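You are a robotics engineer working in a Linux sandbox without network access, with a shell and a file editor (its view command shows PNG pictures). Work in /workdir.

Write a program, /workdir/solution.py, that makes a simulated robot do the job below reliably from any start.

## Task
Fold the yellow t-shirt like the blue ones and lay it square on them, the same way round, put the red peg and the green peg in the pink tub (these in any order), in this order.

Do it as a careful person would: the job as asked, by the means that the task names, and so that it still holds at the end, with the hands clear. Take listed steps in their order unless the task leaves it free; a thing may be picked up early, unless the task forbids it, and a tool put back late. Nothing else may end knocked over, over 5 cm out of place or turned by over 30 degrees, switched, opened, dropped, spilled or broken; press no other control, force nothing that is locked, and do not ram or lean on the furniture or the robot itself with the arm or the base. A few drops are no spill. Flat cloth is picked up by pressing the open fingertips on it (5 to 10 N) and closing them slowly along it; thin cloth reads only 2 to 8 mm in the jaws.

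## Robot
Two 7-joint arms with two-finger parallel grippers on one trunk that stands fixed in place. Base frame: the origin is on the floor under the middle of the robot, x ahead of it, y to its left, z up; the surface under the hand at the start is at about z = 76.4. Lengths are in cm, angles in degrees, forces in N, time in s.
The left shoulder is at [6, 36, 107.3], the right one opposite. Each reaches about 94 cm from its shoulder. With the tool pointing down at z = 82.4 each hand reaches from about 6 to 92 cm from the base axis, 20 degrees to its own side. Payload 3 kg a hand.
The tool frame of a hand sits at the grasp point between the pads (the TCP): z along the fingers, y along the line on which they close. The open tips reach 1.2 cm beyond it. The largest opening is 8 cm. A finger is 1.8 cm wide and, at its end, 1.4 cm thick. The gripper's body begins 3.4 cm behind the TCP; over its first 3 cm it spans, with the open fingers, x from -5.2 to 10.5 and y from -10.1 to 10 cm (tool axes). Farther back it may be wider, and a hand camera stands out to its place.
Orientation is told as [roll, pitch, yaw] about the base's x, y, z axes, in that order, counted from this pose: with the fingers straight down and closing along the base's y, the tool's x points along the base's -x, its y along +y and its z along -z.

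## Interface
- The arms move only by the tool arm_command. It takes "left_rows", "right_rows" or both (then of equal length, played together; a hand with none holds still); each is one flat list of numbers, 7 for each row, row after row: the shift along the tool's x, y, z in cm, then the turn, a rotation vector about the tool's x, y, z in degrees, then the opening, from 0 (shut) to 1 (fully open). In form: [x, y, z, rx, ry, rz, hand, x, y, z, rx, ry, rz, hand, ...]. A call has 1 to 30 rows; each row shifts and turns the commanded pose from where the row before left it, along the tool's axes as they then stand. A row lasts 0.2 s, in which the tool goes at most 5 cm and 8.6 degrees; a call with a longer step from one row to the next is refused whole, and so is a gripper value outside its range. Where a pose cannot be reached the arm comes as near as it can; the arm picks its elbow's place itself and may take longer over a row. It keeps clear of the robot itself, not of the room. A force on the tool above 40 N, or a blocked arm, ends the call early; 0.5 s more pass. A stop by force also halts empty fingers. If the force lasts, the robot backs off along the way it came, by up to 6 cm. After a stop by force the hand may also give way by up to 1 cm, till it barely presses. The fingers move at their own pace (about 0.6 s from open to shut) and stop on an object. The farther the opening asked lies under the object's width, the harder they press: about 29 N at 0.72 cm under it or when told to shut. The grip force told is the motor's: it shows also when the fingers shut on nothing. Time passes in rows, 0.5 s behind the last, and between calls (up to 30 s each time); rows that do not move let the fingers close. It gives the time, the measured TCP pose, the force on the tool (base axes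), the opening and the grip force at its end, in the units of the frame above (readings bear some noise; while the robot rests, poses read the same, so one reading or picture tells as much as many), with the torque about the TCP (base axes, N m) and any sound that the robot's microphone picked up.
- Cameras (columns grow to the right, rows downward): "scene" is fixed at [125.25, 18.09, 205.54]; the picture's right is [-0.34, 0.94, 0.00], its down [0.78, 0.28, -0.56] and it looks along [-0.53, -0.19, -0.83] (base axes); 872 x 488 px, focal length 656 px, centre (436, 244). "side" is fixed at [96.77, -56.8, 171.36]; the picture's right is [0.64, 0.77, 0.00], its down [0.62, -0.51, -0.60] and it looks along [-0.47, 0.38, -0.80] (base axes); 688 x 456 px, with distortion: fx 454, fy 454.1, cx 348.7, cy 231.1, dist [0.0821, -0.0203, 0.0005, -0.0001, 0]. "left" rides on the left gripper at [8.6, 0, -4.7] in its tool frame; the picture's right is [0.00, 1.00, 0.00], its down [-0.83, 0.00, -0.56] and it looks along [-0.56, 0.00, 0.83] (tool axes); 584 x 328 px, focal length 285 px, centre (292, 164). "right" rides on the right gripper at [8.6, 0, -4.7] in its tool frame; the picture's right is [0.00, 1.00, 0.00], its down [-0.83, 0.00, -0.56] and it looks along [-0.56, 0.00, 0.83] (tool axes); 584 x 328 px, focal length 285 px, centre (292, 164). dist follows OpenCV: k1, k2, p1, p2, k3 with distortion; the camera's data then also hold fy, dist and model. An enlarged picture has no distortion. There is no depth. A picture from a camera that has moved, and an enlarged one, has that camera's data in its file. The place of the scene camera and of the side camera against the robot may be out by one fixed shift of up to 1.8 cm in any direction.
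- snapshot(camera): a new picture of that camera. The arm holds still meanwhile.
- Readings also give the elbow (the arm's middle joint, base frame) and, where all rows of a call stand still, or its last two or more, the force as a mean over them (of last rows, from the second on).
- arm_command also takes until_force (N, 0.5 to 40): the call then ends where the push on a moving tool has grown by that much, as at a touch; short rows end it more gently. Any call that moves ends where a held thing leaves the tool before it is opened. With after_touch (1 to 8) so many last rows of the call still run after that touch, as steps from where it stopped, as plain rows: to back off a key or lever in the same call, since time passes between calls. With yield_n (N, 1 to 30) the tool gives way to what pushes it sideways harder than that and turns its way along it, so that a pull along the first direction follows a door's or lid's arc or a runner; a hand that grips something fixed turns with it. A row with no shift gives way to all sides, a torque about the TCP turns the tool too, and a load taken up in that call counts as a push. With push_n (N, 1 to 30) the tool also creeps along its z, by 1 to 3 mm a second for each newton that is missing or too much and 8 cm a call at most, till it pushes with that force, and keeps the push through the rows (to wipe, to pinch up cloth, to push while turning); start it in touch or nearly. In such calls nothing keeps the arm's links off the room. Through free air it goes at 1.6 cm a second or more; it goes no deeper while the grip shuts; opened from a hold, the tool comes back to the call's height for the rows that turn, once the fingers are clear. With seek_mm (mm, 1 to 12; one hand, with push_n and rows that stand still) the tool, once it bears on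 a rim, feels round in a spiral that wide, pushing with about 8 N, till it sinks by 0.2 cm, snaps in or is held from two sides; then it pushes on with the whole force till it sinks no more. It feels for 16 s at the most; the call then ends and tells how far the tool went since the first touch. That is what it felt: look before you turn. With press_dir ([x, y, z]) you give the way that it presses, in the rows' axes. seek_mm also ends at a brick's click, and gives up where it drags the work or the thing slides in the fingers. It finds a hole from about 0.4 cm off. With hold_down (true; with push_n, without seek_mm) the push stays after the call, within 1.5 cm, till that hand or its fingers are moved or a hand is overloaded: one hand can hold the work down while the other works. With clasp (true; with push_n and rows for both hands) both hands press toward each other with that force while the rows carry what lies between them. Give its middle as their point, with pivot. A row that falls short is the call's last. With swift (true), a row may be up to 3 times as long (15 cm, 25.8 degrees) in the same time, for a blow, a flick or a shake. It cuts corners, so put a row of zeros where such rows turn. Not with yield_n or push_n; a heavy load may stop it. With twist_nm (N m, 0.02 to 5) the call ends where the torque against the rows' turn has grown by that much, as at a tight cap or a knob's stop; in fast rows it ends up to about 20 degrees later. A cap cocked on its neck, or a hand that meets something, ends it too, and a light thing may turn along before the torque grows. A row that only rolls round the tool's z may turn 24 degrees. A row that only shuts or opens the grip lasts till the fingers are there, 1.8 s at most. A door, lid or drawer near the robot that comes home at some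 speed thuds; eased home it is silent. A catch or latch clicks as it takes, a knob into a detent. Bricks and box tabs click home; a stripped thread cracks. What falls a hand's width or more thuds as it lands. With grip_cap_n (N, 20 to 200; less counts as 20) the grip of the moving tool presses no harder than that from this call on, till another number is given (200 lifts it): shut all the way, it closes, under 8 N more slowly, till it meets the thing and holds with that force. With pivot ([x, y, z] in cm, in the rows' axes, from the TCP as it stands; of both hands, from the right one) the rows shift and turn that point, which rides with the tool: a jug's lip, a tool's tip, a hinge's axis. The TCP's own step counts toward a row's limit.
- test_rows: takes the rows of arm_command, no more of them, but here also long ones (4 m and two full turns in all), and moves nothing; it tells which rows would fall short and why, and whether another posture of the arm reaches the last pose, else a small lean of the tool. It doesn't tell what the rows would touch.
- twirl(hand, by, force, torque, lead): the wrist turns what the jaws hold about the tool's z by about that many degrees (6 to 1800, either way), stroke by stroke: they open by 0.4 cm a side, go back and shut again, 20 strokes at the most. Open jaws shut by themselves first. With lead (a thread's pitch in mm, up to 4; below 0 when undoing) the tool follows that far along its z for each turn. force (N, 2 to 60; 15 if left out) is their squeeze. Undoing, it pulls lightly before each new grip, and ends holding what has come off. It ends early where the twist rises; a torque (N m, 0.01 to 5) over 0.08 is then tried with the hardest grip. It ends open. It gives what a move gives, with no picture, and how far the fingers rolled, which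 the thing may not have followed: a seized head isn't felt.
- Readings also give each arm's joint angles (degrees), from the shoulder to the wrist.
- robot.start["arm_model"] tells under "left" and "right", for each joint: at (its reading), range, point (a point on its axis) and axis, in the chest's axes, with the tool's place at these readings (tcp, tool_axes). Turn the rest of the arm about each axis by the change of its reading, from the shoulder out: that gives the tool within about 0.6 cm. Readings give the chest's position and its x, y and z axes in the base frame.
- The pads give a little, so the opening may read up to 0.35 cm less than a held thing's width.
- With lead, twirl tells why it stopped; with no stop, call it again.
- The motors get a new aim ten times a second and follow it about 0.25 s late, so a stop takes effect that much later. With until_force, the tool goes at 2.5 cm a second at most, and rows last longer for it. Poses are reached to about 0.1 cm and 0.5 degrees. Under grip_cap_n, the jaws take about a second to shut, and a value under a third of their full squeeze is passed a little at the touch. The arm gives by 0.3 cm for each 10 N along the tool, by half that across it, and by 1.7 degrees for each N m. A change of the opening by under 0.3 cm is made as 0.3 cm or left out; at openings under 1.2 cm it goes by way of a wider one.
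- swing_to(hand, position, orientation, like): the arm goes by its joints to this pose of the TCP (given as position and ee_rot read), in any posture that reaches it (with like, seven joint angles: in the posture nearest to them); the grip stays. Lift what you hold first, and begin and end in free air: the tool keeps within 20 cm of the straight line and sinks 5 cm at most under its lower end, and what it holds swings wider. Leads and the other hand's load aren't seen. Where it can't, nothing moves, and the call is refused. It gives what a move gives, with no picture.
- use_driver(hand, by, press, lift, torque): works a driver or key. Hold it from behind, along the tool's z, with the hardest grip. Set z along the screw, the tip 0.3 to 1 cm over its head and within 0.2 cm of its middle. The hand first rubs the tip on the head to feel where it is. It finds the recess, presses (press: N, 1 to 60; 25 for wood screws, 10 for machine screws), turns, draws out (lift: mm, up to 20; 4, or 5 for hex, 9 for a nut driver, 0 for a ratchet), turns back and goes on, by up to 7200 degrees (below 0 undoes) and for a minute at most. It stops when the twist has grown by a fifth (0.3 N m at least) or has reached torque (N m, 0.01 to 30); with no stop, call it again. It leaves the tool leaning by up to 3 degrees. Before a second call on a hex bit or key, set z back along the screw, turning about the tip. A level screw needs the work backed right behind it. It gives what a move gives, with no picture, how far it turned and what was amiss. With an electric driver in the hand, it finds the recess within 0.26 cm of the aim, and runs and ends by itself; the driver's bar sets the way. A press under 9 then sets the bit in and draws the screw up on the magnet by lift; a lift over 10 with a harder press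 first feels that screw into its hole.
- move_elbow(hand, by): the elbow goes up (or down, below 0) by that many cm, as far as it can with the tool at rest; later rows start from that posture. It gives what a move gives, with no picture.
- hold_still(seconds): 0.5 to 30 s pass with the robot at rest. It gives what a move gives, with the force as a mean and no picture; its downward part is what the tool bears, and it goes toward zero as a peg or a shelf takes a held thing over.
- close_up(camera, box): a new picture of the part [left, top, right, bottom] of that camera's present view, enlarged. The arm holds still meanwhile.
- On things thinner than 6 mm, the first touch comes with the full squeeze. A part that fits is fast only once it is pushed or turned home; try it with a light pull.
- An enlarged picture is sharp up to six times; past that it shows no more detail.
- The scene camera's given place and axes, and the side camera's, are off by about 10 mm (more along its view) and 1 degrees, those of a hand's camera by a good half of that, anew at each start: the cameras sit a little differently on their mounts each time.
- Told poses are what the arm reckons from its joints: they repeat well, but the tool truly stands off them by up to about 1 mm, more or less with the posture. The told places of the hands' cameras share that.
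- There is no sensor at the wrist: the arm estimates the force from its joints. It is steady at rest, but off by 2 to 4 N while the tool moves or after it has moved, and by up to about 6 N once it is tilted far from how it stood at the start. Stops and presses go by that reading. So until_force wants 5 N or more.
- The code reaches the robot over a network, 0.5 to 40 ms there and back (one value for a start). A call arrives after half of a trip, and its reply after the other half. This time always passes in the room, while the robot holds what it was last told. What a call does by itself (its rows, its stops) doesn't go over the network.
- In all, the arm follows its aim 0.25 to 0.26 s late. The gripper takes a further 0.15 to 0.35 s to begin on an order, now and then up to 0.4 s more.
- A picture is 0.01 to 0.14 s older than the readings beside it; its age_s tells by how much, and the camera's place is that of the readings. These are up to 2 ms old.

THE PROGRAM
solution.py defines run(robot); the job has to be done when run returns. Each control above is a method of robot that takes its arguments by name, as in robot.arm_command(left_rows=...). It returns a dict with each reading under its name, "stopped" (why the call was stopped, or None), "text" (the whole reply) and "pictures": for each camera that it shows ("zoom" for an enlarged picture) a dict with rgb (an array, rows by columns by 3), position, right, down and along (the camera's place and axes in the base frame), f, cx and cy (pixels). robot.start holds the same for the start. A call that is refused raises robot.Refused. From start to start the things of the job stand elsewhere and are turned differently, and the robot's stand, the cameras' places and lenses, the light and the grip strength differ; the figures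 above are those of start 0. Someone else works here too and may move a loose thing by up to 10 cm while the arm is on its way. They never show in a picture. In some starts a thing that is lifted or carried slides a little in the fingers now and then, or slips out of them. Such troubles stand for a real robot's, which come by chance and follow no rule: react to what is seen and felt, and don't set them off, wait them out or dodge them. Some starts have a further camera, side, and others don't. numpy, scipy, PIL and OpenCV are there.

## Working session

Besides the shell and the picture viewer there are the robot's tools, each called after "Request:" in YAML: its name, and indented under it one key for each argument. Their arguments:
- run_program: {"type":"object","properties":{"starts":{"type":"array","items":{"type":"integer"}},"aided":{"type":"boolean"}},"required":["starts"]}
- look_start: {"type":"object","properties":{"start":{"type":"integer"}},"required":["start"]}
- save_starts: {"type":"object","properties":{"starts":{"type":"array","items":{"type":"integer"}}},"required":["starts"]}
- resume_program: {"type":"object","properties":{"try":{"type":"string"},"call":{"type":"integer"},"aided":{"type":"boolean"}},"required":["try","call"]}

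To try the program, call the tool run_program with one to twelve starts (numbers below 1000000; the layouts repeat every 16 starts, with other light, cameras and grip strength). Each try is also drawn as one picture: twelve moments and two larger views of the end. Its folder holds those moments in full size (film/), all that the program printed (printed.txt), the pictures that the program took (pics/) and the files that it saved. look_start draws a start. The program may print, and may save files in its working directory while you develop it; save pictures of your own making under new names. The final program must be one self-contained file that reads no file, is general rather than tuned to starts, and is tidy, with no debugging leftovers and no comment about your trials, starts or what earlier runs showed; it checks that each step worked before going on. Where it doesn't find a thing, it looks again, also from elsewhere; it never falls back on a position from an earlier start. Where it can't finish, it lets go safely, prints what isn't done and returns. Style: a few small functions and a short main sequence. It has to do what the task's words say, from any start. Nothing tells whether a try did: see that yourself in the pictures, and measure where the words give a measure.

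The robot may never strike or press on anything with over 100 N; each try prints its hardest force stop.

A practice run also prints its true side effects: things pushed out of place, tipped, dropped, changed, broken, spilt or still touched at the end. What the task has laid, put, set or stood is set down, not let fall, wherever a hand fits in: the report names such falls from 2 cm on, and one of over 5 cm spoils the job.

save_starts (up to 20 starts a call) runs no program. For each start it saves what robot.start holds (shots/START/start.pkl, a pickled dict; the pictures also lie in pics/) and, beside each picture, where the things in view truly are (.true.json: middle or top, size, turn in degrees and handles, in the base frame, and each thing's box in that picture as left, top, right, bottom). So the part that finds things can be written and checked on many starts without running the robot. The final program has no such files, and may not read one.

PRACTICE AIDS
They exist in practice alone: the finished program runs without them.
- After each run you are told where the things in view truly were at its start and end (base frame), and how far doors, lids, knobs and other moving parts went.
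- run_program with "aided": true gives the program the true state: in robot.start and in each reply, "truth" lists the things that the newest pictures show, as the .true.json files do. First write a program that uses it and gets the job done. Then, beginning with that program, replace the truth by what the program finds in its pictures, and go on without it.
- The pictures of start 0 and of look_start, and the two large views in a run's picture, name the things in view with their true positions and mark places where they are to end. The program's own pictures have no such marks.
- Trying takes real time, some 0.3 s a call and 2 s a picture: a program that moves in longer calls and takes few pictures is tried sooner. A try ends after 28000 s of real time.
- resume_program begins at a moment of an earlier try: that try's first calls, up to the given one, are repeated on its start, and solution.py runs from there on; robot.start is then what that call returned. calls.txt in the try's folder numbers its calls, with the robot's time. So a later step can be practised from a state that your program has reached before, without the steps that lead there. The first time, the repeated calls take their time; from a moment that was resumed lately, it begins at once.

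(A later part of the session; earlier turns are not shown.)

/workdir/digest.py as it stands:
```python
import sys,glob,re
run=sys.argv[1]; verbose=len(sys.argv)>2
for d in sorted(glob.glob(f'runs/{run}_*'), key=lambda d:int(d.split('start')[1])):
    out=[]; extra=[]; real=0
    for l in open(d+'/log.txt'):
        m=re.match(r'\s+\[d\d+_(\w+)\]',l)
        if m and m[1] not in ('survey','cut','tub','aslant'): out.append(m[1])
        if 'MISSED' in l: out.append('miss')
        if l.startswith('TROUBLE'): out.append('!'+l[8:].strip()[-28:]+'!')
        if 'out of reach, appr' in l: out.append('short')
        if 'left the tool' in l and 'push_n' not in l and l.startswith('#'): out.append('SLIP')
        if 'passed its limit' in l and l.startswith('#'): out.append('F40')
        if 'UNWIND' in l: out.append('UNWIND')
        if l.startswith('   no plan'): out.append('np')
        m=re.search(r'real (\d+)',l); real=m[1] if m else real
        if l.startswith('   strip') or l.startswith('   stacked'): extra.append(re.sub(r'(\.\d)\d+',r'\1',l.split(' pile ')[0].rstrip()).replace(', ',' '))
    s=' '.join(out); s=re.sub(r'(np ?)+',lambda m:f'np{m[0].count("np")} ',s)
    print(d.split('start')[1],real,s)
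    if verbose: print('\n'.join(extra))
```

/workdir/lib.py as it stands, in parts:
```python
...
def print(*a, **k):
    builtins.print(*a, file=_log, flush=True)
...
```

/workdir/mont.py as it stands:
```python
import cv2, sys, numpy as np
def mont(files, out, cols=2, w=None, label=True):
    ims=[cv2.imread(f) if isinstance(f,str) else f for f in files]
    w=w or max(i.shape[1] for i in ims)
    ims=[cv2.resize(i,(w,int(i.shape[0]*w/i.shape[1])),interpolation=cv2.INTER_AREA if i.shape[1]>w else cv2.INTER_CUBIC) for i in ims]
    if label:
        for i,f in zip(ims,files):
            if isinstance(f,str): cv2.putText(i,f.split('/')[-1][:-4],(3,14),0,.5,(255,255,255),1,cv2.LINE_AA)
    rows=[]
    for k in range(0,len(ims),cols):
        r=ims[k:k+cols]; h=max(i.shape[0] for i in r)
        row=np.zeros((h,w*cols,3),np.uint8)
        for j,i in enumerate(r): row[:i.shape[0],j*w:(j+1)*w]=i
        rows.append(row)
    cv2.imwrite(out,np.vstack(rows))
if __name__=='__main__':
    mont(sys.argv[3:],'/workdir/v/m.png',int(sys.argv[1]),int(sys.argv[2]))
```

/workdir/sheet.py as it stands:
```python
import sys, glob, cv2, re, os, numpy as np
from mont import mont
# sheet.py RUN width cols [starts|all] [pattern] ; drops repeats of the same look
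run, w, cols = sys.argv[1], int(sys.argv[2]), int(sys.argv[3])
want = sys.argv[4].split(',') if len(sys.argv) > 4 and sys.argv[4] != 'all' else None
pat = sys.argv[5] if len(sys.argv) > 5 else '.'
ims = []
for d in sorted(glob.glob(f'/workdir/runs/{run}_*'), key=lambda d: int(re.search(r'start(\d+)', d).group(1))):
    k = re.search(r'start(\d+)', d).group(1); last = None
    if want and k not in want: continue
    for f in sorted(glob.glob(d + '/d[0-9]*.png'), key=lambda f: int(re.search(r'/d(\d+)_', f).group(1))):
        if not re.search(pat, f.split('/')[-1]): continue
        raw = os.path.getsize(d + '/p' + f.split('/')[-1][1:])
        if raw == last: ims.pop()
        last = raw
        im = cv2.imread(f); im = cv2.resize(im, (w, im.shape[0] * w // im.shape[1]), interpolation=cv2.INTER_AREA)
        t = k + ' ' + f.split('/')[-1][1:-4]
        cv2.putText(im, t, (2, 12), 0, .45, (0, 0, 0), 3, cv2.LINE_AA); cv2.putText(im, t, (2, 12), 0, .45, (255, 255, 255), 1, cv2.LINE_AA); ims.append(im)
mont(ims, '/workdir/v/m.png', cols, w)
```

Request:
run_program:
  starts: [48,49,50,51,52,55,57,59,60,61,62,63]
  aided: true

```text
start 48: the program ran to its end; ended at 680 s after 244 calls; force stops 0; side effects: none; picture: runs/024_start48/film.png
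truly, at the start (base frame, cm): yellow t-shirt middle [55.1, -58.7, 78.6], its own corners (two of the hem, then the upper outer ends) [[49.8, -60.3, 76.7], [55.6, -58.1, 76.6], [57.5, -65.2, 76.5], [52.3, -46.7, 76.6]], the middle of its top edge [60.1, -55.8, 76.6], 22% lying open; red peg middle [75.8, 27.3, 78.0], turned 8.0 degrees; pink tub top [73.7, 36.3, 77.6], turned -69.0 degrees; green peg middle [73.8, 19.5, 78.0], turned -11.0 degrees; folded blue t-shirt middle [54.6, 28.5, 80.3], turned -81.0 degrees; folded blue t-shirt middle [54.8, 28.3, 78.2], turned -84.0 degrees; washing board middle [62.0, 29.0, 76.8], turned -82.0 degrees; right tool box catch middle [78.8, -47.7, 89.6], turned to 0.0 degrees (shut 0.0, open 100.0); peg tub middle [73.7, 36.3, 79.2], turned -69.0 degrees; tool box lid middle [90.0, -58.7, 93.0], turned to -0.0 degrees (shut 0.0, open 105.0)
truly, at the end (base frame, cm): yellow t-shirt middle [71.3, -14.9, 77.7], its own corners (two of the hem, then the upper outer ends) [[72.7, 1.9, 80.4], [59.9, 0.1, 77.4], [75.0, -31.0, 77.5], [62.0, -23.2, 76.5]], the middle of its top edge [75.7, -30.0, 78.5], 36% lying open; red peg middle [75.8, 27.3, 78.0], turned 8.0 degrees; pink tub top [73.7, 36.3, 77.6], turned -69.0 degrees; green peg middle [73.8, 19.5, 78.0], turned -11.0 degrees; folded blue t-shirt middle [54.6, 28.5, 80.3], turned -81.0 degrees; folded blue t-shirt middle [54.8, 28.3, 78.2], turned -84.0 degrees
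truly, parts that move: right tool box catch turns from 0 (shut) to 100 (open) degrees: 0 at the start, 0 to 0 on the way, 0 at the end; tool box lid turns from 0 (shut) to 105 (open) degrees: -0 at the start, -0 to -0 on the way, -0 at the end; left tool box catch turns from 0 (shut) to 100 (open) degrees: 0 at the start, 0 to 0 on the way, 0 at the end; spray bottle trigger turns from 0 (shut) to 20 (open) degrees: -0 at the start, -0 to -0 on the way, -0 at the end
Not done: folding the t-shirt onto the pile, putting the pegs in the tub (the t-shirt would not fold neatly onto the pile).

start 49: the program ran to its end; ended at 329 s after 141 calls; force stops 0; side effects: none; picture: runs/024_start49/film.png
truly, at the start (base frame, cm): yellow t-shirt middle [41.2, -52.5, 78.6], its own corners (two of the hem, then the upper outer ends) [[36.4, -55.3, 76.7], [41.5, -51.9, 76.6], [45.1, -58.3, 76.5], [35.6, -41.5, 76.6]], the middle of its top edge [45.4, -48.5, 76.6], 22% lying open; red peg middle [67.5, 37.1, 78.0], turned -156.0 degrees; pink tub top [64.0, 47.0, 77.6], turned -79.0 degrees; green peg middle [64.9, 27.5, 77.8], turned -86.0 degrees; right tool box catch middle [68.8, -37.7, 89.6], turned to 0.0 degrees (shut 0.0, open 100.0); folded blue t-shirt middle [44.6, 37.5, 80.3], turned -77.0 degrees; folded blue t-shirt middle [44.8, 37.3, 78.2], turned -80.0 degrees; washing board middle [52.0, 38.5, 76.8], turned -79.0 degrees; tool box lid middle [80.0, -48.7, 93.0], turned to -0.0 degrees (shut 0.0, open 105.0); peg tub middle [64.0, 47.0, 79.2], turned -79.0 degrees
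truly, at the end (base frame, cm): yellow t-shirt middle [42.0, 36.4, 82.9], its own corners (two of the hem, then the upper outer ends) [[50.4, 43.6, 81.5], [48.3, 32.3, 82.4], [45.4, 35.3, 83.8], [48.0, 35.7, 83.8]], the middle of its top edge [53.0, 39.6, 81.5], 29% lying open; red peg middle [64.0, 47.3, 78.4], turned 107.0 degrees; pink tub top [64.0, 47.0, 77.6], turned -79.0 degrees; green peg middle [64.0, 47.0, 80.0], turned -158.0 degrees; folded blue t-shirt middle [44.6, 37.5, 80.3], turned -77.0 degrees; folded blue t-shirt middle [44.9, 37.3, 78.2], turned -80.0 degrees; washing board middle [52.0, 38.5, 76.8], turned -79.0 degrees; right tool box catch middle [68.8, -37.7, 89.6], turned to 0.0 degrees (shut 0.0, open 100.0); peg tub middle [64.0, 47.0, 79.2], turned -79.0 degrees
truly, parts that move: right tool box catch turns from 0 (shut) to 100 (open) degrees: 0 at the start, 0 to 0 on the way, 0 at the end; tool box lid turns from 0 (shut) to 105 (open) degrees: -0 at the start, -0 to -0 on the way, -0 at the end

start 50: the program ran to its end; ended at 723 s after 261 calls; force stops 0; side effects: none; picture: runs/024_start50/film.png
truly, at the start (base frame, cm): yellow t-shirt middle [44.5, -51.7, 78.6], its own corners (two of the hem, then the upper outer ends) [[39.1, -53.0, 76.7], [45.1, -51.3, 76.6], [46.4, -58.5, 76.5], [42.7, -39.6, 76.5]], the middle of its top edge [49.8, -49.3, 76.6], 22% lying open; red peg middle [66.3, 21.3, 77.2], turned -9.0 degrees; pink tub top [65.5, 41.0, 77.6], turned -90.0 degrees; green peg middle [66.6, 32.0, 78.0], turned 145.0 degrees; folded blue t-shirt middle [44.6, 35.5, 80.3], turned -89.0 degrees; right tool box catch middle [68.8, -37.7, 89.6], turned to 0.0 degrees (shut 0.0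, open 100.0); washing board middle [52.0, 35.0, 76.8], turned -90.0 degrees; folded blue t-shirt middle [44.5, 34.7, 78.2], turned -91.0 degrees; peg tub middle [65.5, 41.0, 79.2], turned -90.0 degrees; tool box lid middle [80.0, -48.7, 93.0], turned to -0.0 degrees (shut 0.0, open 105.0); left tool box catch middle [91.2, -37.7, 89.6], turned to 0.0 degrees (shut 0.0, open 100.0); tool box middle [80.0, -49.0, 82.5], turned 180.0 degrees; spray bottle trigger middle [101.7, -26.6, 98.9], turned to -0.0 degrees (shut 0.0, open 20.0)
truly, at the end (base frame, cm): yellow t-shirt middle [43.3, -8.2, 77.9], its own corners (two of the hem, then the upper outer ends) [[41.1, -31.8, 77.1], [41.5, -15.9, 77.5], [42.3, 9.9, 80.9], [44.4, -23.2, 76.5]], the middle of its top edge [44.6, -8.1, 79.5], 33% lying open; red peg middle [66.3, 21.3, 77.2], turned -9.0 degrees; pink tub top [65.5, 41.0, 77.6], turned -90.0 degrees; green peg middle [66.6, 32.0, 78.0], turned 145.0 degrees; folded blue t-shirt middle [44.6, 35.5, 80.3], turned -89.0 degrees; folded blue t-shirt middle [44.5, 34.7, 78.2], turned -91.0 degrees; washing board middle [52.0, 35.0, 76.8], turned -90.0 degrees; right tool box catch middle [69.9, -37.7, 89.6], turned to 0.0 degrees (shut 0.0, open 100.0)
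truly, parts that move: right tool box catch turns from 0 (shut) to 100 (open) degrees: 0 at the start, 0 to 0 on the way, 0 at the end; tool box lid turns from 0 (shut) to 105 (open) degrees: -0 at the start, -0 to -0 on the way, -0 at the end; left tool box catch turns from 0 (shut) to 100 (open) degrees: 0 at the start, 0 to 0 on the way, 0 at the end; spray bottle trigger turns from 0 (shut) to 20 (open) degrees: -0 at the start, -0 to -0 on the way, -0 at the end
Not done: folding the t-shirt onto the pile, putting the pegs in the tub (the t-shirt would not fold neatly onto the pile).

start 51: the program ran to its end; ended at 330 s after 142 calls; force stops 0; side effects: none; picture: runs/024_start51/film.png
truly, at the start (base frame, cm): yellow t-shirt middle [46.5, -57.2, 78.6], its own corners (two of the hem, then the upper outer ends) [[41.5, -59.7, 76.7], [46.9, -56.6, 76.6], [50.0, -63.3, 76.5], [41.8, -45.9, 76.6]], the middle of its top edge [51.0, -53.6, 76.6], 22% lying open; red peg middle [70.5, 26.5, 78.0], turned 0.0 degrees; pink tub top [70.5, 36.0, 77.6], turned -90.0 degrees; green peg middle [70.5, 21.5, 78.0], turned 0.0 degrees; right tool box catch middle [73.8, -42.7, 89.6], turned to 0.0 degrees (shut 0.0, open 100.0); tool box lid middle [85.0, -53.7, 93.0], turned to -0.0 degrees (shut 0.0, open 105.0); folded blue t-shirt middle [49.6, 30.5, 80.3], turned -89.0 degrees; folded blue t-shirt middle [49.5, 29.7, 78.2], turned -91.0 degrees; washing board middle [57.0, 30.0, 76.8], turned -90.0 degrees; tool box middle [85.0, -54.0, 82.5], turned -180.0 degrees; peg tub middle [70.5, 36.0, 79.2], turned -90.0 degrees
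truly, at the end (base frame, cm): yellow t-shirt middle [47.4, 29.8, 83.0], its own corners (two of the hem, then the upper outer ends) [[57.8, 33.5, 81.6], [54.3, 24.8, 81.7], [52.2, 27.4, 82.3], [51.2, 25.5, 84.0]], the middle of its top edge [58.7, 30.1, 81.5], 26% lying open; red peg middle [70.5, 36.2, 78.4], turned 110.0 degrees; pink tub top [70.6, 36.0, 77.6], turned -90.0 degrees; green peg middle [70.6, 36.0, 80.0], turned 21.0 degrees; folded blue t-shirt middle [49.7, 30.5, 80.3], turned -89.0 degrees; folded blue t-shirt middle [49.6, 29.7, 78.2], turned -91.0 degrees; right tool box catch middle [73.8, -42.7, 89.6], turned to 0.0 degrees (shut 0.0, open 100.0)
truly, parts that move: right tool box catch turns from 0 (shut) to 100 (open) degrees: 0 at the start, 0 to 0 on the way, 0 at the end; tool box lid turns from 0 (shut) to 105 (open) degrees: -0 at the start, -0 to -0 on the way, -0 at the end

start 52: the program ran to its end; ended at 340 s after 149 calls; force stops 0; side effects: none; picture: runs/024_start52/film.png
truly, at the start (base frame, cm): yellow t-shirt middle [48.5, -46.5, 78.6], its own corners (two of the hem, then the upper outer ends) [[43.1, -47.9, 76.7], [49.0, -45.9, 76.6], [50.7, -53.1, 76.5], [46.1, -34.4, 76.6]], the middle of its top edge [53.6, -43.8, 76.6], 22% lying open; red peg middle [70.5, 36.5, 78.0], turned 0.0 degrees; pink tub top [70.5, 46.0, 77.6], turned -90.0 degrees; green peg middle [67.7, 31.0, 78.0], turned 91.0 degrees; folded blue t-shirt middle [49.6, 40.5, 80.3], turned -89.0 degrees; folded blue t-shirt middle [49.5, 39.7, 78.2], turned -91.0 degrees; right tool box catch middle [73.8, -32.7, 89.6], turned to 0.0 degrees (shut 0.0, open 100.0); washing board middle [57.0, 40.0, 76.8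], turned -90.0 degrees; peg tub middle [70.5, 46.0, 79.2], turned -90.0 degrees; tool box lid middle [85.0, -43.7, 93.0], turned to -0.0 degrees (shut 0.0, open 105.0); left tool box catch middle [96.2, -32.7, 89.6], turned to 0.0 degrees (shut 0.0, open 100.0)
truly, at the end (base frame, cm): yellow t-shirt middle [47.5, 40.1, 82.8], its own corners (two of the hem, then the upper outer ends) [[57.5, 47.3, 81.8], [54.7, 36.7, 83.0], [51.7, 38.1, 83.3], [52.4, 36.4, 84.4]], the middle of its top edge [58.5, 40.7, 81.7], 27% lying open; red peg middle [70.4, 46.0, 78.4], turned 111.0 degrees; pink tub top [70.5, 46.0, 77.6], turned -90.0 degrees; green peg middle [70.4, 46.0, 80.0], turned 16.0 degrees; folded blue t-shirt middle [49.6, 40.5, 80.3], turned -89.0 degrees; folded blue t-shirt middle [49.5, 39.7, 78.2], turned -91.0 degrees; washing board middle [57.0, 40.0, 76.8], turned -90.0 degrees
truly, parts that move: right tool box catch turns from 0 (shut) to 100 (open) degrees: 0 at the start, 0 to 0 on the way, 0 at the end; tool box lid turns from 0 (shut) to 105 (open) degrees: -0 at the start, -0 to -0 on the way, -0 at the end; left tool box catch turns from 0 (shut) to 100 (open) degrees: 0 at the start, 0 to 0 on the way, 0 at the end; spray bottle trigger turns from 0 (shut) to 20 (open) degrees: -0 at the start, -0 to -0 on the way, -0 at the end

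start 55: the program ran to its end; ended at 374 s after 153 calls; force stops 0; side effects: none; picture: runs/024_start55/film.png
truly, at the start (base frame, cm): yellow t-shirt middle [40.6, -86.6, 78.6], its own corners (two of the hem, then the upper outer ends) [[35.1, -87.7, 76.7], [41.2, -86.2, 76.6], [42.3, -93.4, 76.5], [39.2, -74.4, 76.6]], the middle of its top edge [45.9, -84.3, 76.6], 22% lying open; red peg middle [60.5, -3.5, 78.0], turned 0.0 degrees; pink tub top [60.5, 6.0, 77.6], turned -90.0 degrees; green peg middle [62.7, -11.1, 78.0], turned 56.0 degrees; peg tub middle [60.5, 6.0, 79.2], turned -90.0 degrees; washing board middle [47.0, 0.0, 76.8], turned -90.0 degrees; folded blue t-shirt middle [39.6, 0.5, 80.3], turned -89.0 degrees; folded blue t-shirt middle [39.5, -0.3, 78.2], turned -91.0 degrees; white foot panel middle [95.9, 5.0, 77.8], turned 1.0 degrees
truly, at the end (base frame, cm): yellow t-shirt middle [38.2, 0.5, 82.8], its own corners (two of the hem, then the upper outer ends) [[46.5, 4.4, 81.8], [46.2, -4.0, 83.1], [43.5, 1.7, 82.6], [42.8, -4.1, 84.4]], the middle of its top edge [49.3, 0.2, 81.5], 27% lying open; red peg middle [60.6, 6.0, 78.4], turned 103.0 degrees; pink tub top [60.5, 6.0, 77.6], turned -90.0 degrees; green peg middle [60.5, 6.1, 80.0], turned -170.0 degrees; right tool box catch middle [63.8, -72.7, 89.6], turned to 0.0 degrees (shut 0.0, open 100.0)
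truly, parts that move: right tool box catch turns from 0 (shut) to 100 (open) degrees: 0 at the start, 0 to 0 on the way, 0 at the end; tool box lid turns from 0 (shut) to 105 (open) degrees: -0 at the start, -0 to -0 on the way, -0 at the end; left tool box catch turns from 0 (shut) to 100 (open) degrees: 0 at the start, 0 to 0 on the way, 0 at the end; spray bottle trigger turns from 0 (shut) to 20 (open) degrees: -0 at the start, -0 to -0 on the way, -0 at the end

start 57: the program ran to its end; ended at 345 s after 143 calls; force stops 0; side effects: none; picture: runs/024_start57/film.png
truly, at the start (base frame, cm): yellow t-shirt middle [37.5, -42.7, 78.6], its own corners (two of the hem, then the upper outer ends) [[32.0, -43.2, 76.7], [38.1, -42.3, 76.6], [38.4, -49.7, 76.5], [37.3, -30.4, 76.6]], the middle of its top edge [43.0, -41.0, 76.6], 22% lying open; red peg middle [62.2, 35.0, 78.0], turned 179.0 degrees; pink tub top [60.5, 46.0, 77.6], turned -90.0 degrees; green peg middle [55.8, 30.2, 78.0], turned 102.0 degrees; right tool box catch middle [63.8, -32.7, 89.6], turned to 0.0 degrees (shut 0.0, open 100.0); tool box lid middle [75.0, -43.7, 93.0], turned to -0.0 degrees (shut 0.0, open 105.0); folded blue t-shirt middle [39.6, 40.5, 80.3], turned -89.0 degrees; washing board middle [47.0, 40.0, 76.8], turned -90.0 degrees; folded blue t-shirt middle [39.5, 39.7, 78.2], turned -91.0 degrees; left tool box catch middle [86.2, -32.7, 89.6], turned to 0.0 degrees (shut 0.0, open 100.0); peg tub middle [60.5, 46.0, 79.2], turned -90.0 degrees; tool box middle [75.0, -44.0, 82.5], turned 180.0 degrees; spray bottle trigger middle [96.7, -21.6, 98.9], turned to -0.0 degrees (shut 0.0, open 20.0)
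truly, at the end (base frame, cm): yellow t-shirt middle [37.8, 40.2, 82.9], its own corners (two of the hem, then the upper outer ends) [[46.0, 44.4, 82.1], [46.5, 34.1, 83.3], [41.6, 40.3, 83.2], [44.7, 38.7, 83.9]], the middle of its top edge [49.3, 40.0, 81.5], 28% lying open; red peg middle [60.4, 46.3, 78.4], turned 110.0 degrees; pink tub top [60.5, 46.0, 77.6], turned -90.0 degrees; green peg middle [59.7, 45.5, 80.0], turned 19.0 degrees; folded blue t-shirt middle [39.6, 40.5, 80.3], turned -89.0 degrees; folded blue t-shirt middle [39.5, 39.7, 78.2], turned -91.0 degrees; washing board middle [47.0, 40.0, 76.8], turned -90.0 degrees; right tool box catch middle [63.8, -32.7, 89.6], turned to 0.0 degrees (shut 0.0, open 100.0); peg tub middle [60.5, 46.0, 79.2], turned -90.0 degrees; tool box lid middle [75.0, -43.7, 93.0], turned to -0.0 degrees (shut 0.0, open 105.0)
truly, parts that move: right tool box catch turns from 0 (shut) to 100 (open) degrees: 0 at the start, 0 to 0 on the way, 0 at the end; tool box lid turns from 0 (shut) to 105 (open) degrees: -0 at the start, -0 to -0 on the way, -0 at the end; left tool box catch turns from 0 (shut) to 100 (open) degrees: 0 at the start, 0 to 0 on the way, 0 at the end; spray bottle trigger turns from 0 (shut) to 20 (open) degrees: -0 at the start, -0 to -0 on the way, -0 at the end

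start 59: the program ran to its end; ended at 729 s after 265 calls; force stops 0; side effects: none; picture: runs/024_start59/film.png
truly, at the start (base frame, cm): yellow t-shirt middle [51.4, -46.3, 78.6], its own corners (two of the hem, then the upper outer ends) [[47.2, -50.0, 76.7], [51.6, -45.7, 76.6], [56.3, -51.3, 76.5], [43.8, -36.6, 76.6]], the middle of its top edge [54.7, -41.6, 76.6], 22% lying open; red peg middle [75.1, 32.8, 78.0], turned -4.0 degrees; pink tub top [75.8, 42.3, 77.6], turned -94.0 degrees; green peg middle [74.7, 23.4, 77.8], turned -79.0 degrees; folded blue t-shirt middle [54.5, 38.3, 80.3], turned -93.0 degrees; folded blue t-shirt middle [54.4, 37.1, 78.2], turned -95.0 degrees; washing board middle [61.9, 37.2, 76.8], turned -94.0 degrees; right tool box catch middle [78.8, -37.7, 89.6], turned to 0.0 degrees (shut 0.0, open 100.0); peg tub middle [75.8, 42.3, 79.2], turned -94.0 degrees
truly, at the end (base frame, cm): yellow t-shirt middle [52.3, -11.2, 77.9], its own corners (two of the hem, then the upper outer ends) [[44.3, -3.3, 76.8], [47.6, 5.1, 76.7], [55.1, -19.5, 77.9], [62.7, -13.7, 76.6]], the middle of its top edge [42.0, -20.9, 76.6], 39% lying open; red peg middle [75.1, 32.8, 78.0], turned -4.0 degrees; pink tub top [75.8, 42.3, 77.6], turned -94.0 degrees; green peg middle [74.7, 23.4, 77.8], turned -79.0 degrees; folded blue t-shirt middle [54.6, 38.3, 80.3], turned -93.0 degrees; folded blue t-shirt middle [54.4, 37.1, 78.2], turned -95.0 degrees
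truly, parts that move: right tool box catch turns from 0 (shut) to 100 (open) degrees: 0 at the start, 0 to 0 on the way, 0 at the end; tool box lid turns from 0 (shut) to 105 (open) degrees: -0 at the start, -0 to -0 on the way, -0 at the end; left tool box catch turns from 0 (shut) to 100 (open) degrees: 0 at the start, 0 to 0 on the way, 0 at the end
Not done: folding the t-shirt onto the pile, putting the pegs in the tub (the t-shirt would not fold neatly onto the pile).

start 60: the program ran to its end; ended at 379 s after 171 calls; force stops 0; side effects: none; picture: runs/024_start60/film.png
truly, at the start (base frame, cm): yellow t-shirt middle [54.5, -49.9, 78.6], its own corners (two of the hem, then the upper outer ends) [[49.3, -51.9, 76.7], [54.9, -49.4, 76.6], [57.3, -56.4, 76.5], [50.9, -38.2, 76.6]], the middle of its top edge [59.3, -46.8, 76.6], 22% lying open; red peg middle [80.5, 26.5, 78.0], turned 0.0 degrees; pink tub top [80.5, 36.0, 77.6], turned -90.0 degrees; green peg middle [79.2, 18.7, 78.0], turned -63.0 degrees; folded blue t-shirt middle [59.6, 30.5, 80.3], turned -89.0 degrees; folded blue t-shirt middle [59.5, 29.6, 78.2], turned -91.0 degrees; washing board middle [67.0, 30.0, 76.8], turned -90.0 degrees; right tool box catch middle [83.8, -42.7, 89.6], turned to 0.0 degrees (shut 0.0, open 100.0); peg tub middle [80.5, 36.0, 79.2], turned -90.0 degrees
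truly, at the end (base frame, cm): yellow t-shirt middle [57.2, 30.2, 82.9], its own corners (two of the hem, then the upper outer ends) [[64.8, 34.3, 83.0], [65.2, 29.4, 82.7], [60.5, 29.4, 83.6], [61.9, 25.1, 83.4]], the middle of its top edge [68.3, 30.1, 81.5], 26% lying open; red peg middle [80.5, 36.2, 78.4], turned 109.0 degrees; pink tub top [80.5, 36.0, 77.6], turned -90.0 degrees; green peg middle [80.4, 35.8, 80.0], turned -160.0 degrees; folded blue t-shirt middle [59.6, 30.5, 80.3], turned -89.0 degrees
truly, parts that move: right tool box catch turns from 0 (shut) to 100 (open) degrees: 0 at the start, 0 to 0 on the way, 0 at the end; tool box lid turns from 0 (shut) to 105 (open) degrees: -0 at the start, -0 to -0 on the way, -0 at the end; left tool box catch turns from 0 (shut) to 100 (open) degrees: 0 at the start, 0 to 0 on the way, 0 at the end; spray bottle trigger turns from 0 (shut) to 20 (open) degrees: -0 at the start, -0 to -0 on the way, -0 at the end

start 61: the program ran to its end; ended at 722 s after 276 calls; force stops 0; side effects: none; picture: runs/024_start61/film.png
truly, at the start (base frame, cm): yellow t-shirt middle [35.6, -77.7, 78.6], its own corners (two of the hem, then the upper outer ends) [[30.4, -79.7, 76.7], [36.0, -77.2, 76.6], [38.4, -84.2, 76.5], [32.0, -66.0, 76.6]], the middle of its top edge [40.4, -74.6, 76.6], 22% lying open; red peg middle [60.3, 5.6, 78.0], turned -2.0 degrees; pink tub top [61.9, 14.9, 77.6], turned -174.0 degrees; green peg middle [56.7, -2.1, 78.0], turned -3.0 degrees; folded blue t-shirt middle [39.5, 10.4, 80.3], turned -91.0 degrees; folded blue t-shirt middle [39.4, 9.4, 78.2], turned -93.0 degrees; right tool box catch middle [63.8, -62.7, 89.6], turned to 0.0 degrees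 (shut 0.0, open 100.0); washing board middle [46.9, 9.6, 76.8], turned -92.0 degrees; peg tub middle [61.9, 14.9, 79.2], turned -174.0 degrees
truly, at the end (base frame, cm): yellow t-shirt middle [53.1, -24.9, 77.1], its own corners (two of the hem, then the upper outer ends) [[35.5, -38.0, 76.8], [37.0, -10.0, 76.6], [62.1, -9.1, 79.6], [61.9, -49.5, 77.4]], the middle of its top edge [52.0, -25.2, 78.0], 68% lying open; red peg middle [60.3, 5.6, 78.0], turned -2.0 degrees; pink tub top [61.9, 14.9, 77.6], turned -174.0 degrees; green peg middle [56.7, -2.1, 78.0], turned -3.0 degrees; right tool box catch middle [63.8, -62.7, 89.6], turned to 0.0 degrees (shut 0.0, open 100.0)
truly, parts that move: right tool box catch turns from 0 (shut) to 100 (open) degrees: 0 at the start, 0 to 0 on the way, 0 at the end; tool box lid turns from 0 (shut) to 105 (open) degrees: -0 at the start, -0 to -0 on the way, -0 at the end; left tool box catch turns from 0 (shut) to 100 (open) degrees: 0 at the start, 0 to 0 on the way, 0 at the end; spray bottle trigger turns from 0 (shut) to 20 (open) degrees: -0 at the start, -0 to -0 on the way, -0 at the end
Not done: folding the t-shirt onto the pile, putting the pegs in the tub (the t-shirt would not fold neatly onto the pile).

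start 62: the program ran to its end; ended at 372 s after 154 calls; force stops 0; side effects: none; picture: runs/024_start62/film.png
truly, at the start (base frame, cm): yellow t-shirt middle [41.5, -80.1, 78.6], its own corners (two of the hem, then the upper outer ends) [[36.7, -82.8, 76.7], [41.9, -79.5, 76.6], [45.2, -86.1, 76.5], [36.4, -68.9, 76.5]], the middle of its top edge [45.9, -76.3, 76.6], 22% lying open; red peg middle [60.5, -3.5, 78.0], turned 0.0 degrees; pink tub top [60.5, 6.0, 77.6], turned -90.0 degrees; green peg middle [61.4, -10.9, 78.0], turned -168.0 degrees; folded blue t-shirt middle [39.6, 0.5, 80.3], turned -89.0 degrees; folded blue t-shirt middle [39.5, -0.3, 78.2], turned -91.0 degrees; washing board middle [47.0, 0.0, 76.8], turned -90.0 degrees; peg tub middle [60.5, 6.0, 79.2], turned -90.0 degrees; right tool box catch middle [63.8, -72.7, 89.6], turned to 0.0 degrees (shut 0.0, open 100.0)
truly, at the end (base frame, cm): yellow t-shirt middle [37.8, 0.7, 82.6], its own corners (two of the hem, then the upper outer ends) [[46.2, 5.1, 81.8], [44.6, -3.3, 83.3], [44.3, -1.6, 82.2], [43.6, -2.1, 83.0]], the middle of its top edge [49.1, 2.5, 81.5], 30% lying open; red peg middle [60.6, 6.0, 78.4], turned 121.0 degrees; pink tub top [60.5, 6.0, 77.6], turned -90.0 degrees; green peg middle [60.5, 6.0, 80.0], turned 32.0 degrees; right tool box catch middle [63.8, -72.7, 89.6], turned to 0.0 degrees (shut 0.0, open 100.0)
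truly, parts that move: right tool box catch turns from 0 (shut) to 100 (open) degrees: 0 at the start, 0 to 0 on the way, 0 at the end; tool box lid turns from 0 (shut) to 105 (open) degrees: -0 at the start, -0 to -0 on the way, -0 at the end; left tool box catch turns from 0 (shut) to 100 (open) degrees: 0 at the start, 0 to 0 on the way, 0 at the end

start 63: the program ran to its end; ended at 712 s after 245 calls; force stops 0; side effects: none; picture: runs/024_start63/film.png
truly, at the start (base frame, cm): yellow t-shirt middle [52.8, -48.2, 78.6], its own corners (two of the hem, then the upper outer ends) [[48.0, -51.1, 76.7], [53.1, -47.6, 76.6], [56.8, -54.0, 76.5], [47.1, -37.3, 76.5]], the middle of its top edge [56.9, -44.2, 76.6], 22% lying open; red peg middle [75.5, 31.5, 78.0], turned 0.0 degrees; pink tub top [75.5, 41.0, 77.6], turned -90.0 degrees; green peg middle [74.0, 23.8, 78.0], turned 133.0 degrees; folded blue t-shirt middle [54.6, 35.5, 80.3], turned -89.0 degrees; washing board middle [62.0, 35.0, 76.8], turned -90.0 degrees; folded blue t-shirt middle [54.5, 34.7, 78.2], turned -91.0 degrees; peg tub middle [75.5, 41.0, 79.2], turned -90.0 degrees; right tool box catch middle [78.8, -37.7, 89.6], turned to 0.0 degrees (shut 0.0, open 100.0)
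truly, at the end (base frame, cm): yellow t-shirt middle [67.9, -3.6, 77.4], its own corners (two of the hem, then the upper outer ends) [[76.8, -29.4, 76.7], [68.0, -10.9, 76.6], [80.6, 15.1, 76.8], [46.9, -13.0, 76.5]], the middle of its top edge [58.2, 10.3, 76.6], 59% lying open; red peg middle [75.5, 31.5, 78.0], turned 0.0 degrees; pink tub top [75.5, 41.0, 77.6], turned -90.0 degrees; green peg middle [74.0, 23.8, 78.0], turned 133.0 degrees; folded blue t-shirt middle [54.6, 35.5, 80.3], turned -89.0 degrees; folded blue t-shirt middle [54.5, 34.7, 78.2], turned -91.0 degrees
truly, parts that move: right tool box catch turns from 0 (shut) to 100 (open) degrees: 0 at the start, 0 to 0 on the way, 0 at the end; tool box lid turns from 0 (shut) to 105 (open) degrees: -0 at the start, -0 to -0 on the way, -0 at the end; left tool box catch turns from 0 (shut) to 100 (open) degrees: 0 at the start, 0 to 0 on the way, 0 at the end; spray bottle trigger turns from 0 (shut) to 20 (open) degrees: -0 at the start, -0 to -0 on the way, -0 at the end
Not done: folding the t-shirt onto the pile, putting the pegs in the tub (the t-shirt would not fold neatly onto the pile).
```

```bash
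cd /workdir && python3 digest.py 024 v | cut -c1-420
```

```text
48 4846 trail miss trail tips np30 tips UNWIND side side tips side side tips tips trail miss tips UNWIND UNWIND trail tips side side UNWIND !e t-shirt would not lie flat! trail trail tips !e t-shirt would not lie flat!

49 2261 trail trail tips UNWIND side side first strip UNWIND stacked peg peg
   strip [62.  16.3 59.4  1. ] [[9.2 9.2 9.2 9.3 8.9] [-8.2 -9.3 -10.0 -9.6 -8.5]] print [0.4 0.3] len 43.5
   stacked [[9.9 10.1 10.0 9.9 9.8 9.6 9.9 9.8] [10.4 10.6 10.6 10.5 10.4 10.4 10.2 9.9]] down 1.0 23.7 print [0.  1.2] reach [10.6 10.8] blue 0.0 worst 1.4 20
50 4861 trail trail tips UNWIND trail trail tips side UNWIND side side UNWIND trail trail tips side UNWIND side first strip UNWIND stacked !s not lie neatly on the pile! trail trail tips trail !e t-shirt would not lie flat!
   strip [62.8 13.7 60.8  1. ] [[9.0 9.4 9.3 9.2 9.0] [-9.3 -9.9 -9.5 -9.1 -8.7]] print [ 1.8 -0.1] len 43.5
   stacked [[10.4 10.9 10.9 10.6 9.9 9.6 9.6 9.4] [10.4 11.1 11.1 11.1 10.9 10.6 10.1 9.6]] down 0.9 23.2 print [1.5 0.9] reach [11.1 11.6] blue 0.0 worst 2.2 20
51 2263 trail trail tips UNWIND side side UNWIND first strip UNWIND stacked peg peg
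   strip [67.6 10.9 59.9  1. ] [[8.2 8.6 8.6 8.9 8.7] [-7.8 -8.5 -9.0 -9.0 -8.8]] print [0.2 0.6] len 44.4
   stacked [[8.3 8.6 8.9 8.7 8.8 8.8 8.6 8.5] [9.9 10.4 10.1 10.1 9.5 9.2 9.4 9.3]] down 0.7 23.4 print [-0.2  1.1] reach [8.4 9.2] blue 0.0 worst 1.1 0
52 2355 trail trail tips UNWIND side UNWIND side first strip UNWIND stacked peg peg
   strip [67.4 20.3 59.4  1. ] [[8.4 8.3 8.3 8.5 8.6] [-8.0 -8.5 -8.5 -8.5 -8.5]] print [-0.5  0.1] len 44.0
   stacked [[9.8 9.7 9.7 9.6 9.2 8.8 8.6 8.6] [9.2 9.4 9.5 9.7 9.6 9.5 9.2 9.0]] down 0.7 23.1 print [-1.  1.] reach [10.5  9.5] blue 0.0 worst 1.6 21
55 2402 trail UNWIND trail tips UNWIND side side first UNWIND strip UNWIND short stacked peg peg UNWIND
   strip [ 58.8 -16.2  59.4   1. ] [[8.4 8.4 8.6 8.9 8.4] [-8.2 -8.5 -8.7 -8.8 -8.6]] print [ 0.  -0.5] len 43.6
   stacked [[9.6 9.8 9.6 9.4 9.2 9.0 8.6 8.9] [9.5 9.4 9.1 9.3 9.0 9.2 9.4 9.1]] down 0.3 23.0 print [-0.1  0. ] reach [10.1  8.7] blue 0.0 worst 1.3 21
57 2470 trail miss trail tips UNWIND side side first strip UNWIND stacked peg peg
   strip [58.6 20.4 60.9  1. ] [[8.6 8.7 8.9 9.0 8.5] [-8.2 -8.9 -9.2 -8.7 -8.3]] print [-0.5  0.6] len 43.8
   stacked [[10.5 10.6 10.6 10.2 9.8 9.2 9.0 8.6] [9.5 9.8 9.7 9.6 9.2 9.1 9.2 9.4]] down 0.2 23.3 print [-0.6  1.1] reach [11.   9.4] blue 0.0 worst 1.6 19
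59 4861 trail trail trail tips UNWIND trail tips side UNWIND side first strip UNWIND stacked !s not lie neatly on the pile! trail trail trail trail tips UNWIND trail tips side side trail trail !e t-shirt would not lie flat!
   strip [72.7 17.  58.3  1. ] [[9.5 9.1 8.6 8.4 8.1] [-7.8 -9.1 -9.7 -8.7 -7.8]] print [-0.3  1.8] len 44.8
   stacked [[9.7 9.9 9.8 9.9 9.8 9.7 9.6 9.5] [10.6 11.0 11.0 10.9 10.4 10.3 10.2 9.8]] down 0.5 22.8 print [-0.3  2. ] reach [10.1 11.6] blue 0.0 worst 2.2 20
60 2534 trail trail tips UNWIND side side first UNWIND strip UNWIND short short short short short short stacked peg UNWIND peg peg
   strip [75.7 10.7 60.7  1. ] [[8.4 8.2 8.5 8.6 8.5] [-7.9 -8.4 -8.9 -8.8 -8.3]] print [0. 0.] len 43.7
   stacked [[9.2 9.6 9.4 9.3 9.1 8.4 8.1 8.4] [8.3 8.5 8.8 8.8 9.0 8.9 8.8 8.7]] down 0.9 23.2 print [-0.6  1. ] reach [9.9 8.8] blue 0.0 worst 1.3 12
61 4875 trail trail trail trail tips UNWIND trail trail tips UNWIND trail trail trail trail tips side UNWIND short side UNWIND trail !e t-shirt would not lie flat! trail trail trail tips UNWIND trail trail tips !e t-shirt would not lie flat!

62 2397 trail UNWIND trail tips UNWIND side side first UNWIND strip UNWIND short short short short short short stacked peg peg UNWIND
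   strip [ 59.3 -16.5  59.7   1. ] [[8.9 8.7 8.7 8.6 8.6] [-8.5 -9.3 -9.5 -8.8 -8.2]] print [0.2 1.1] len 44.3
   stacked [[11.1 11.0 10.8 10.8 10.3 9.9 9.7 9.3] [10.1 10.5 10.5 10.2 9.9 9.9 9.6 9.5]] down 0.8 23.4 print [0.5 2. ] reach [11.1 10.3] blue 0.0 worst 1.7 0
63 4863 trail trail tips UNWIND trail tips side side trail trail tips trail trail tips side UNWIND side side SLIP !pose is now the measured one! trail trail tips trail tips UNWIND !e t-shirt would not lie flat!
```

```bash
cd /workdir && python3 sheet.py 024 200 10 48,61,63 'trail|tips|side|first'; for k in 48 61 63; do echo == $k; grep -E "^   sides|\[d[0-9]+_(trail|tips|side|first)" runs/024_start$k/log.txt | python3 -c "
import sys,re
last=''
for l in sys.stdin:
    if 'sides' in l: s=eval(l[9:].replace('np.float64','')); last=' '.join(f'{a[0]:.2f}/{a[1][2]:.0f}/{a[2]}/{a[3] if a[3][0]<50 else None}' for a in s) if max(a[0] for a in s)>0.6 else ''
    elif last: print(l.strip(),last); last=''
"; done
```

```text
== 48
[d09_side] 0.82/145/11.7/[1.5, -0.3] 0.62/101/7.2/[6.7, 5.2]
[d10_side] 0.72/112/6.0/None 0.68/112/5.4/None
[d12_side] 0.69/147/14.0/None 0.54/109/9.1/None
[d13_side] 0.65/110/9.2/None 0.64/108/7.9/None
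[d16_trail] 0.62/60/10.3/None 0.70/207/10.5/None
[d18_tips] 0.64/238/7.7/None 0.58/253/9.2/None
[d19_trail] 0.63/245/5.5/[6.4, 2.6] 0.76/213/12.4/[2.2, -1.2]
[d22_side] 0.82/136/9.2/[1.2, -1.4] 0.58/109/5.6/[6.8, 1.4]
[d23_side] 0.90/94/0.5/None 0.72/106/2.2/None
[d24_trail] 0.86/89/0.5/[1.0, -0.2] 0.72/112/4.3/[6.4, 1.2]
== 61
[d20_side] 0.67/121/9.0/None 0.54/109/8.7/None
[d22_side] 0.75/105/12.1/[2.9, 1.7] 0.68/112/8.5/[7.9, 2.1]
[d30_trail] 0.61/222/17.0/[1.2, 7.4] 0.62/250/8.3/[7.1, 8.3]
== 63
[d08_side] 0.74/115/9.1/None 0.57/141/21.0/None
[d09_side] 0.78/104/3.0/None 0.71/109/2.3/None
[d10_trail] 0.88/91/0.6/[2.0, -1.6] 0.73/112/3.7/[5.9, -0.7]
[d13_trail] 0.66/254/5.8/None 0.82/243/6.5/None
[d17_side] 0.68/68/9.7/None 0.66/293/9.6/None
[d18_side] 0.87/161/8.4/[-1.0, -0.6] 0.71/177/9.7/[3.7, -0.2]
[d19_side] 0.83/98/7.9/None 0.73/113/6.3/None
[d20_trail] 0.86/100/7.0/[1.1, -0.8] 0.68/101/5.4/[10.5, 2.1]
[d23_trail] 0.58/212/14.1/None 0.74/206/11.8/None
```

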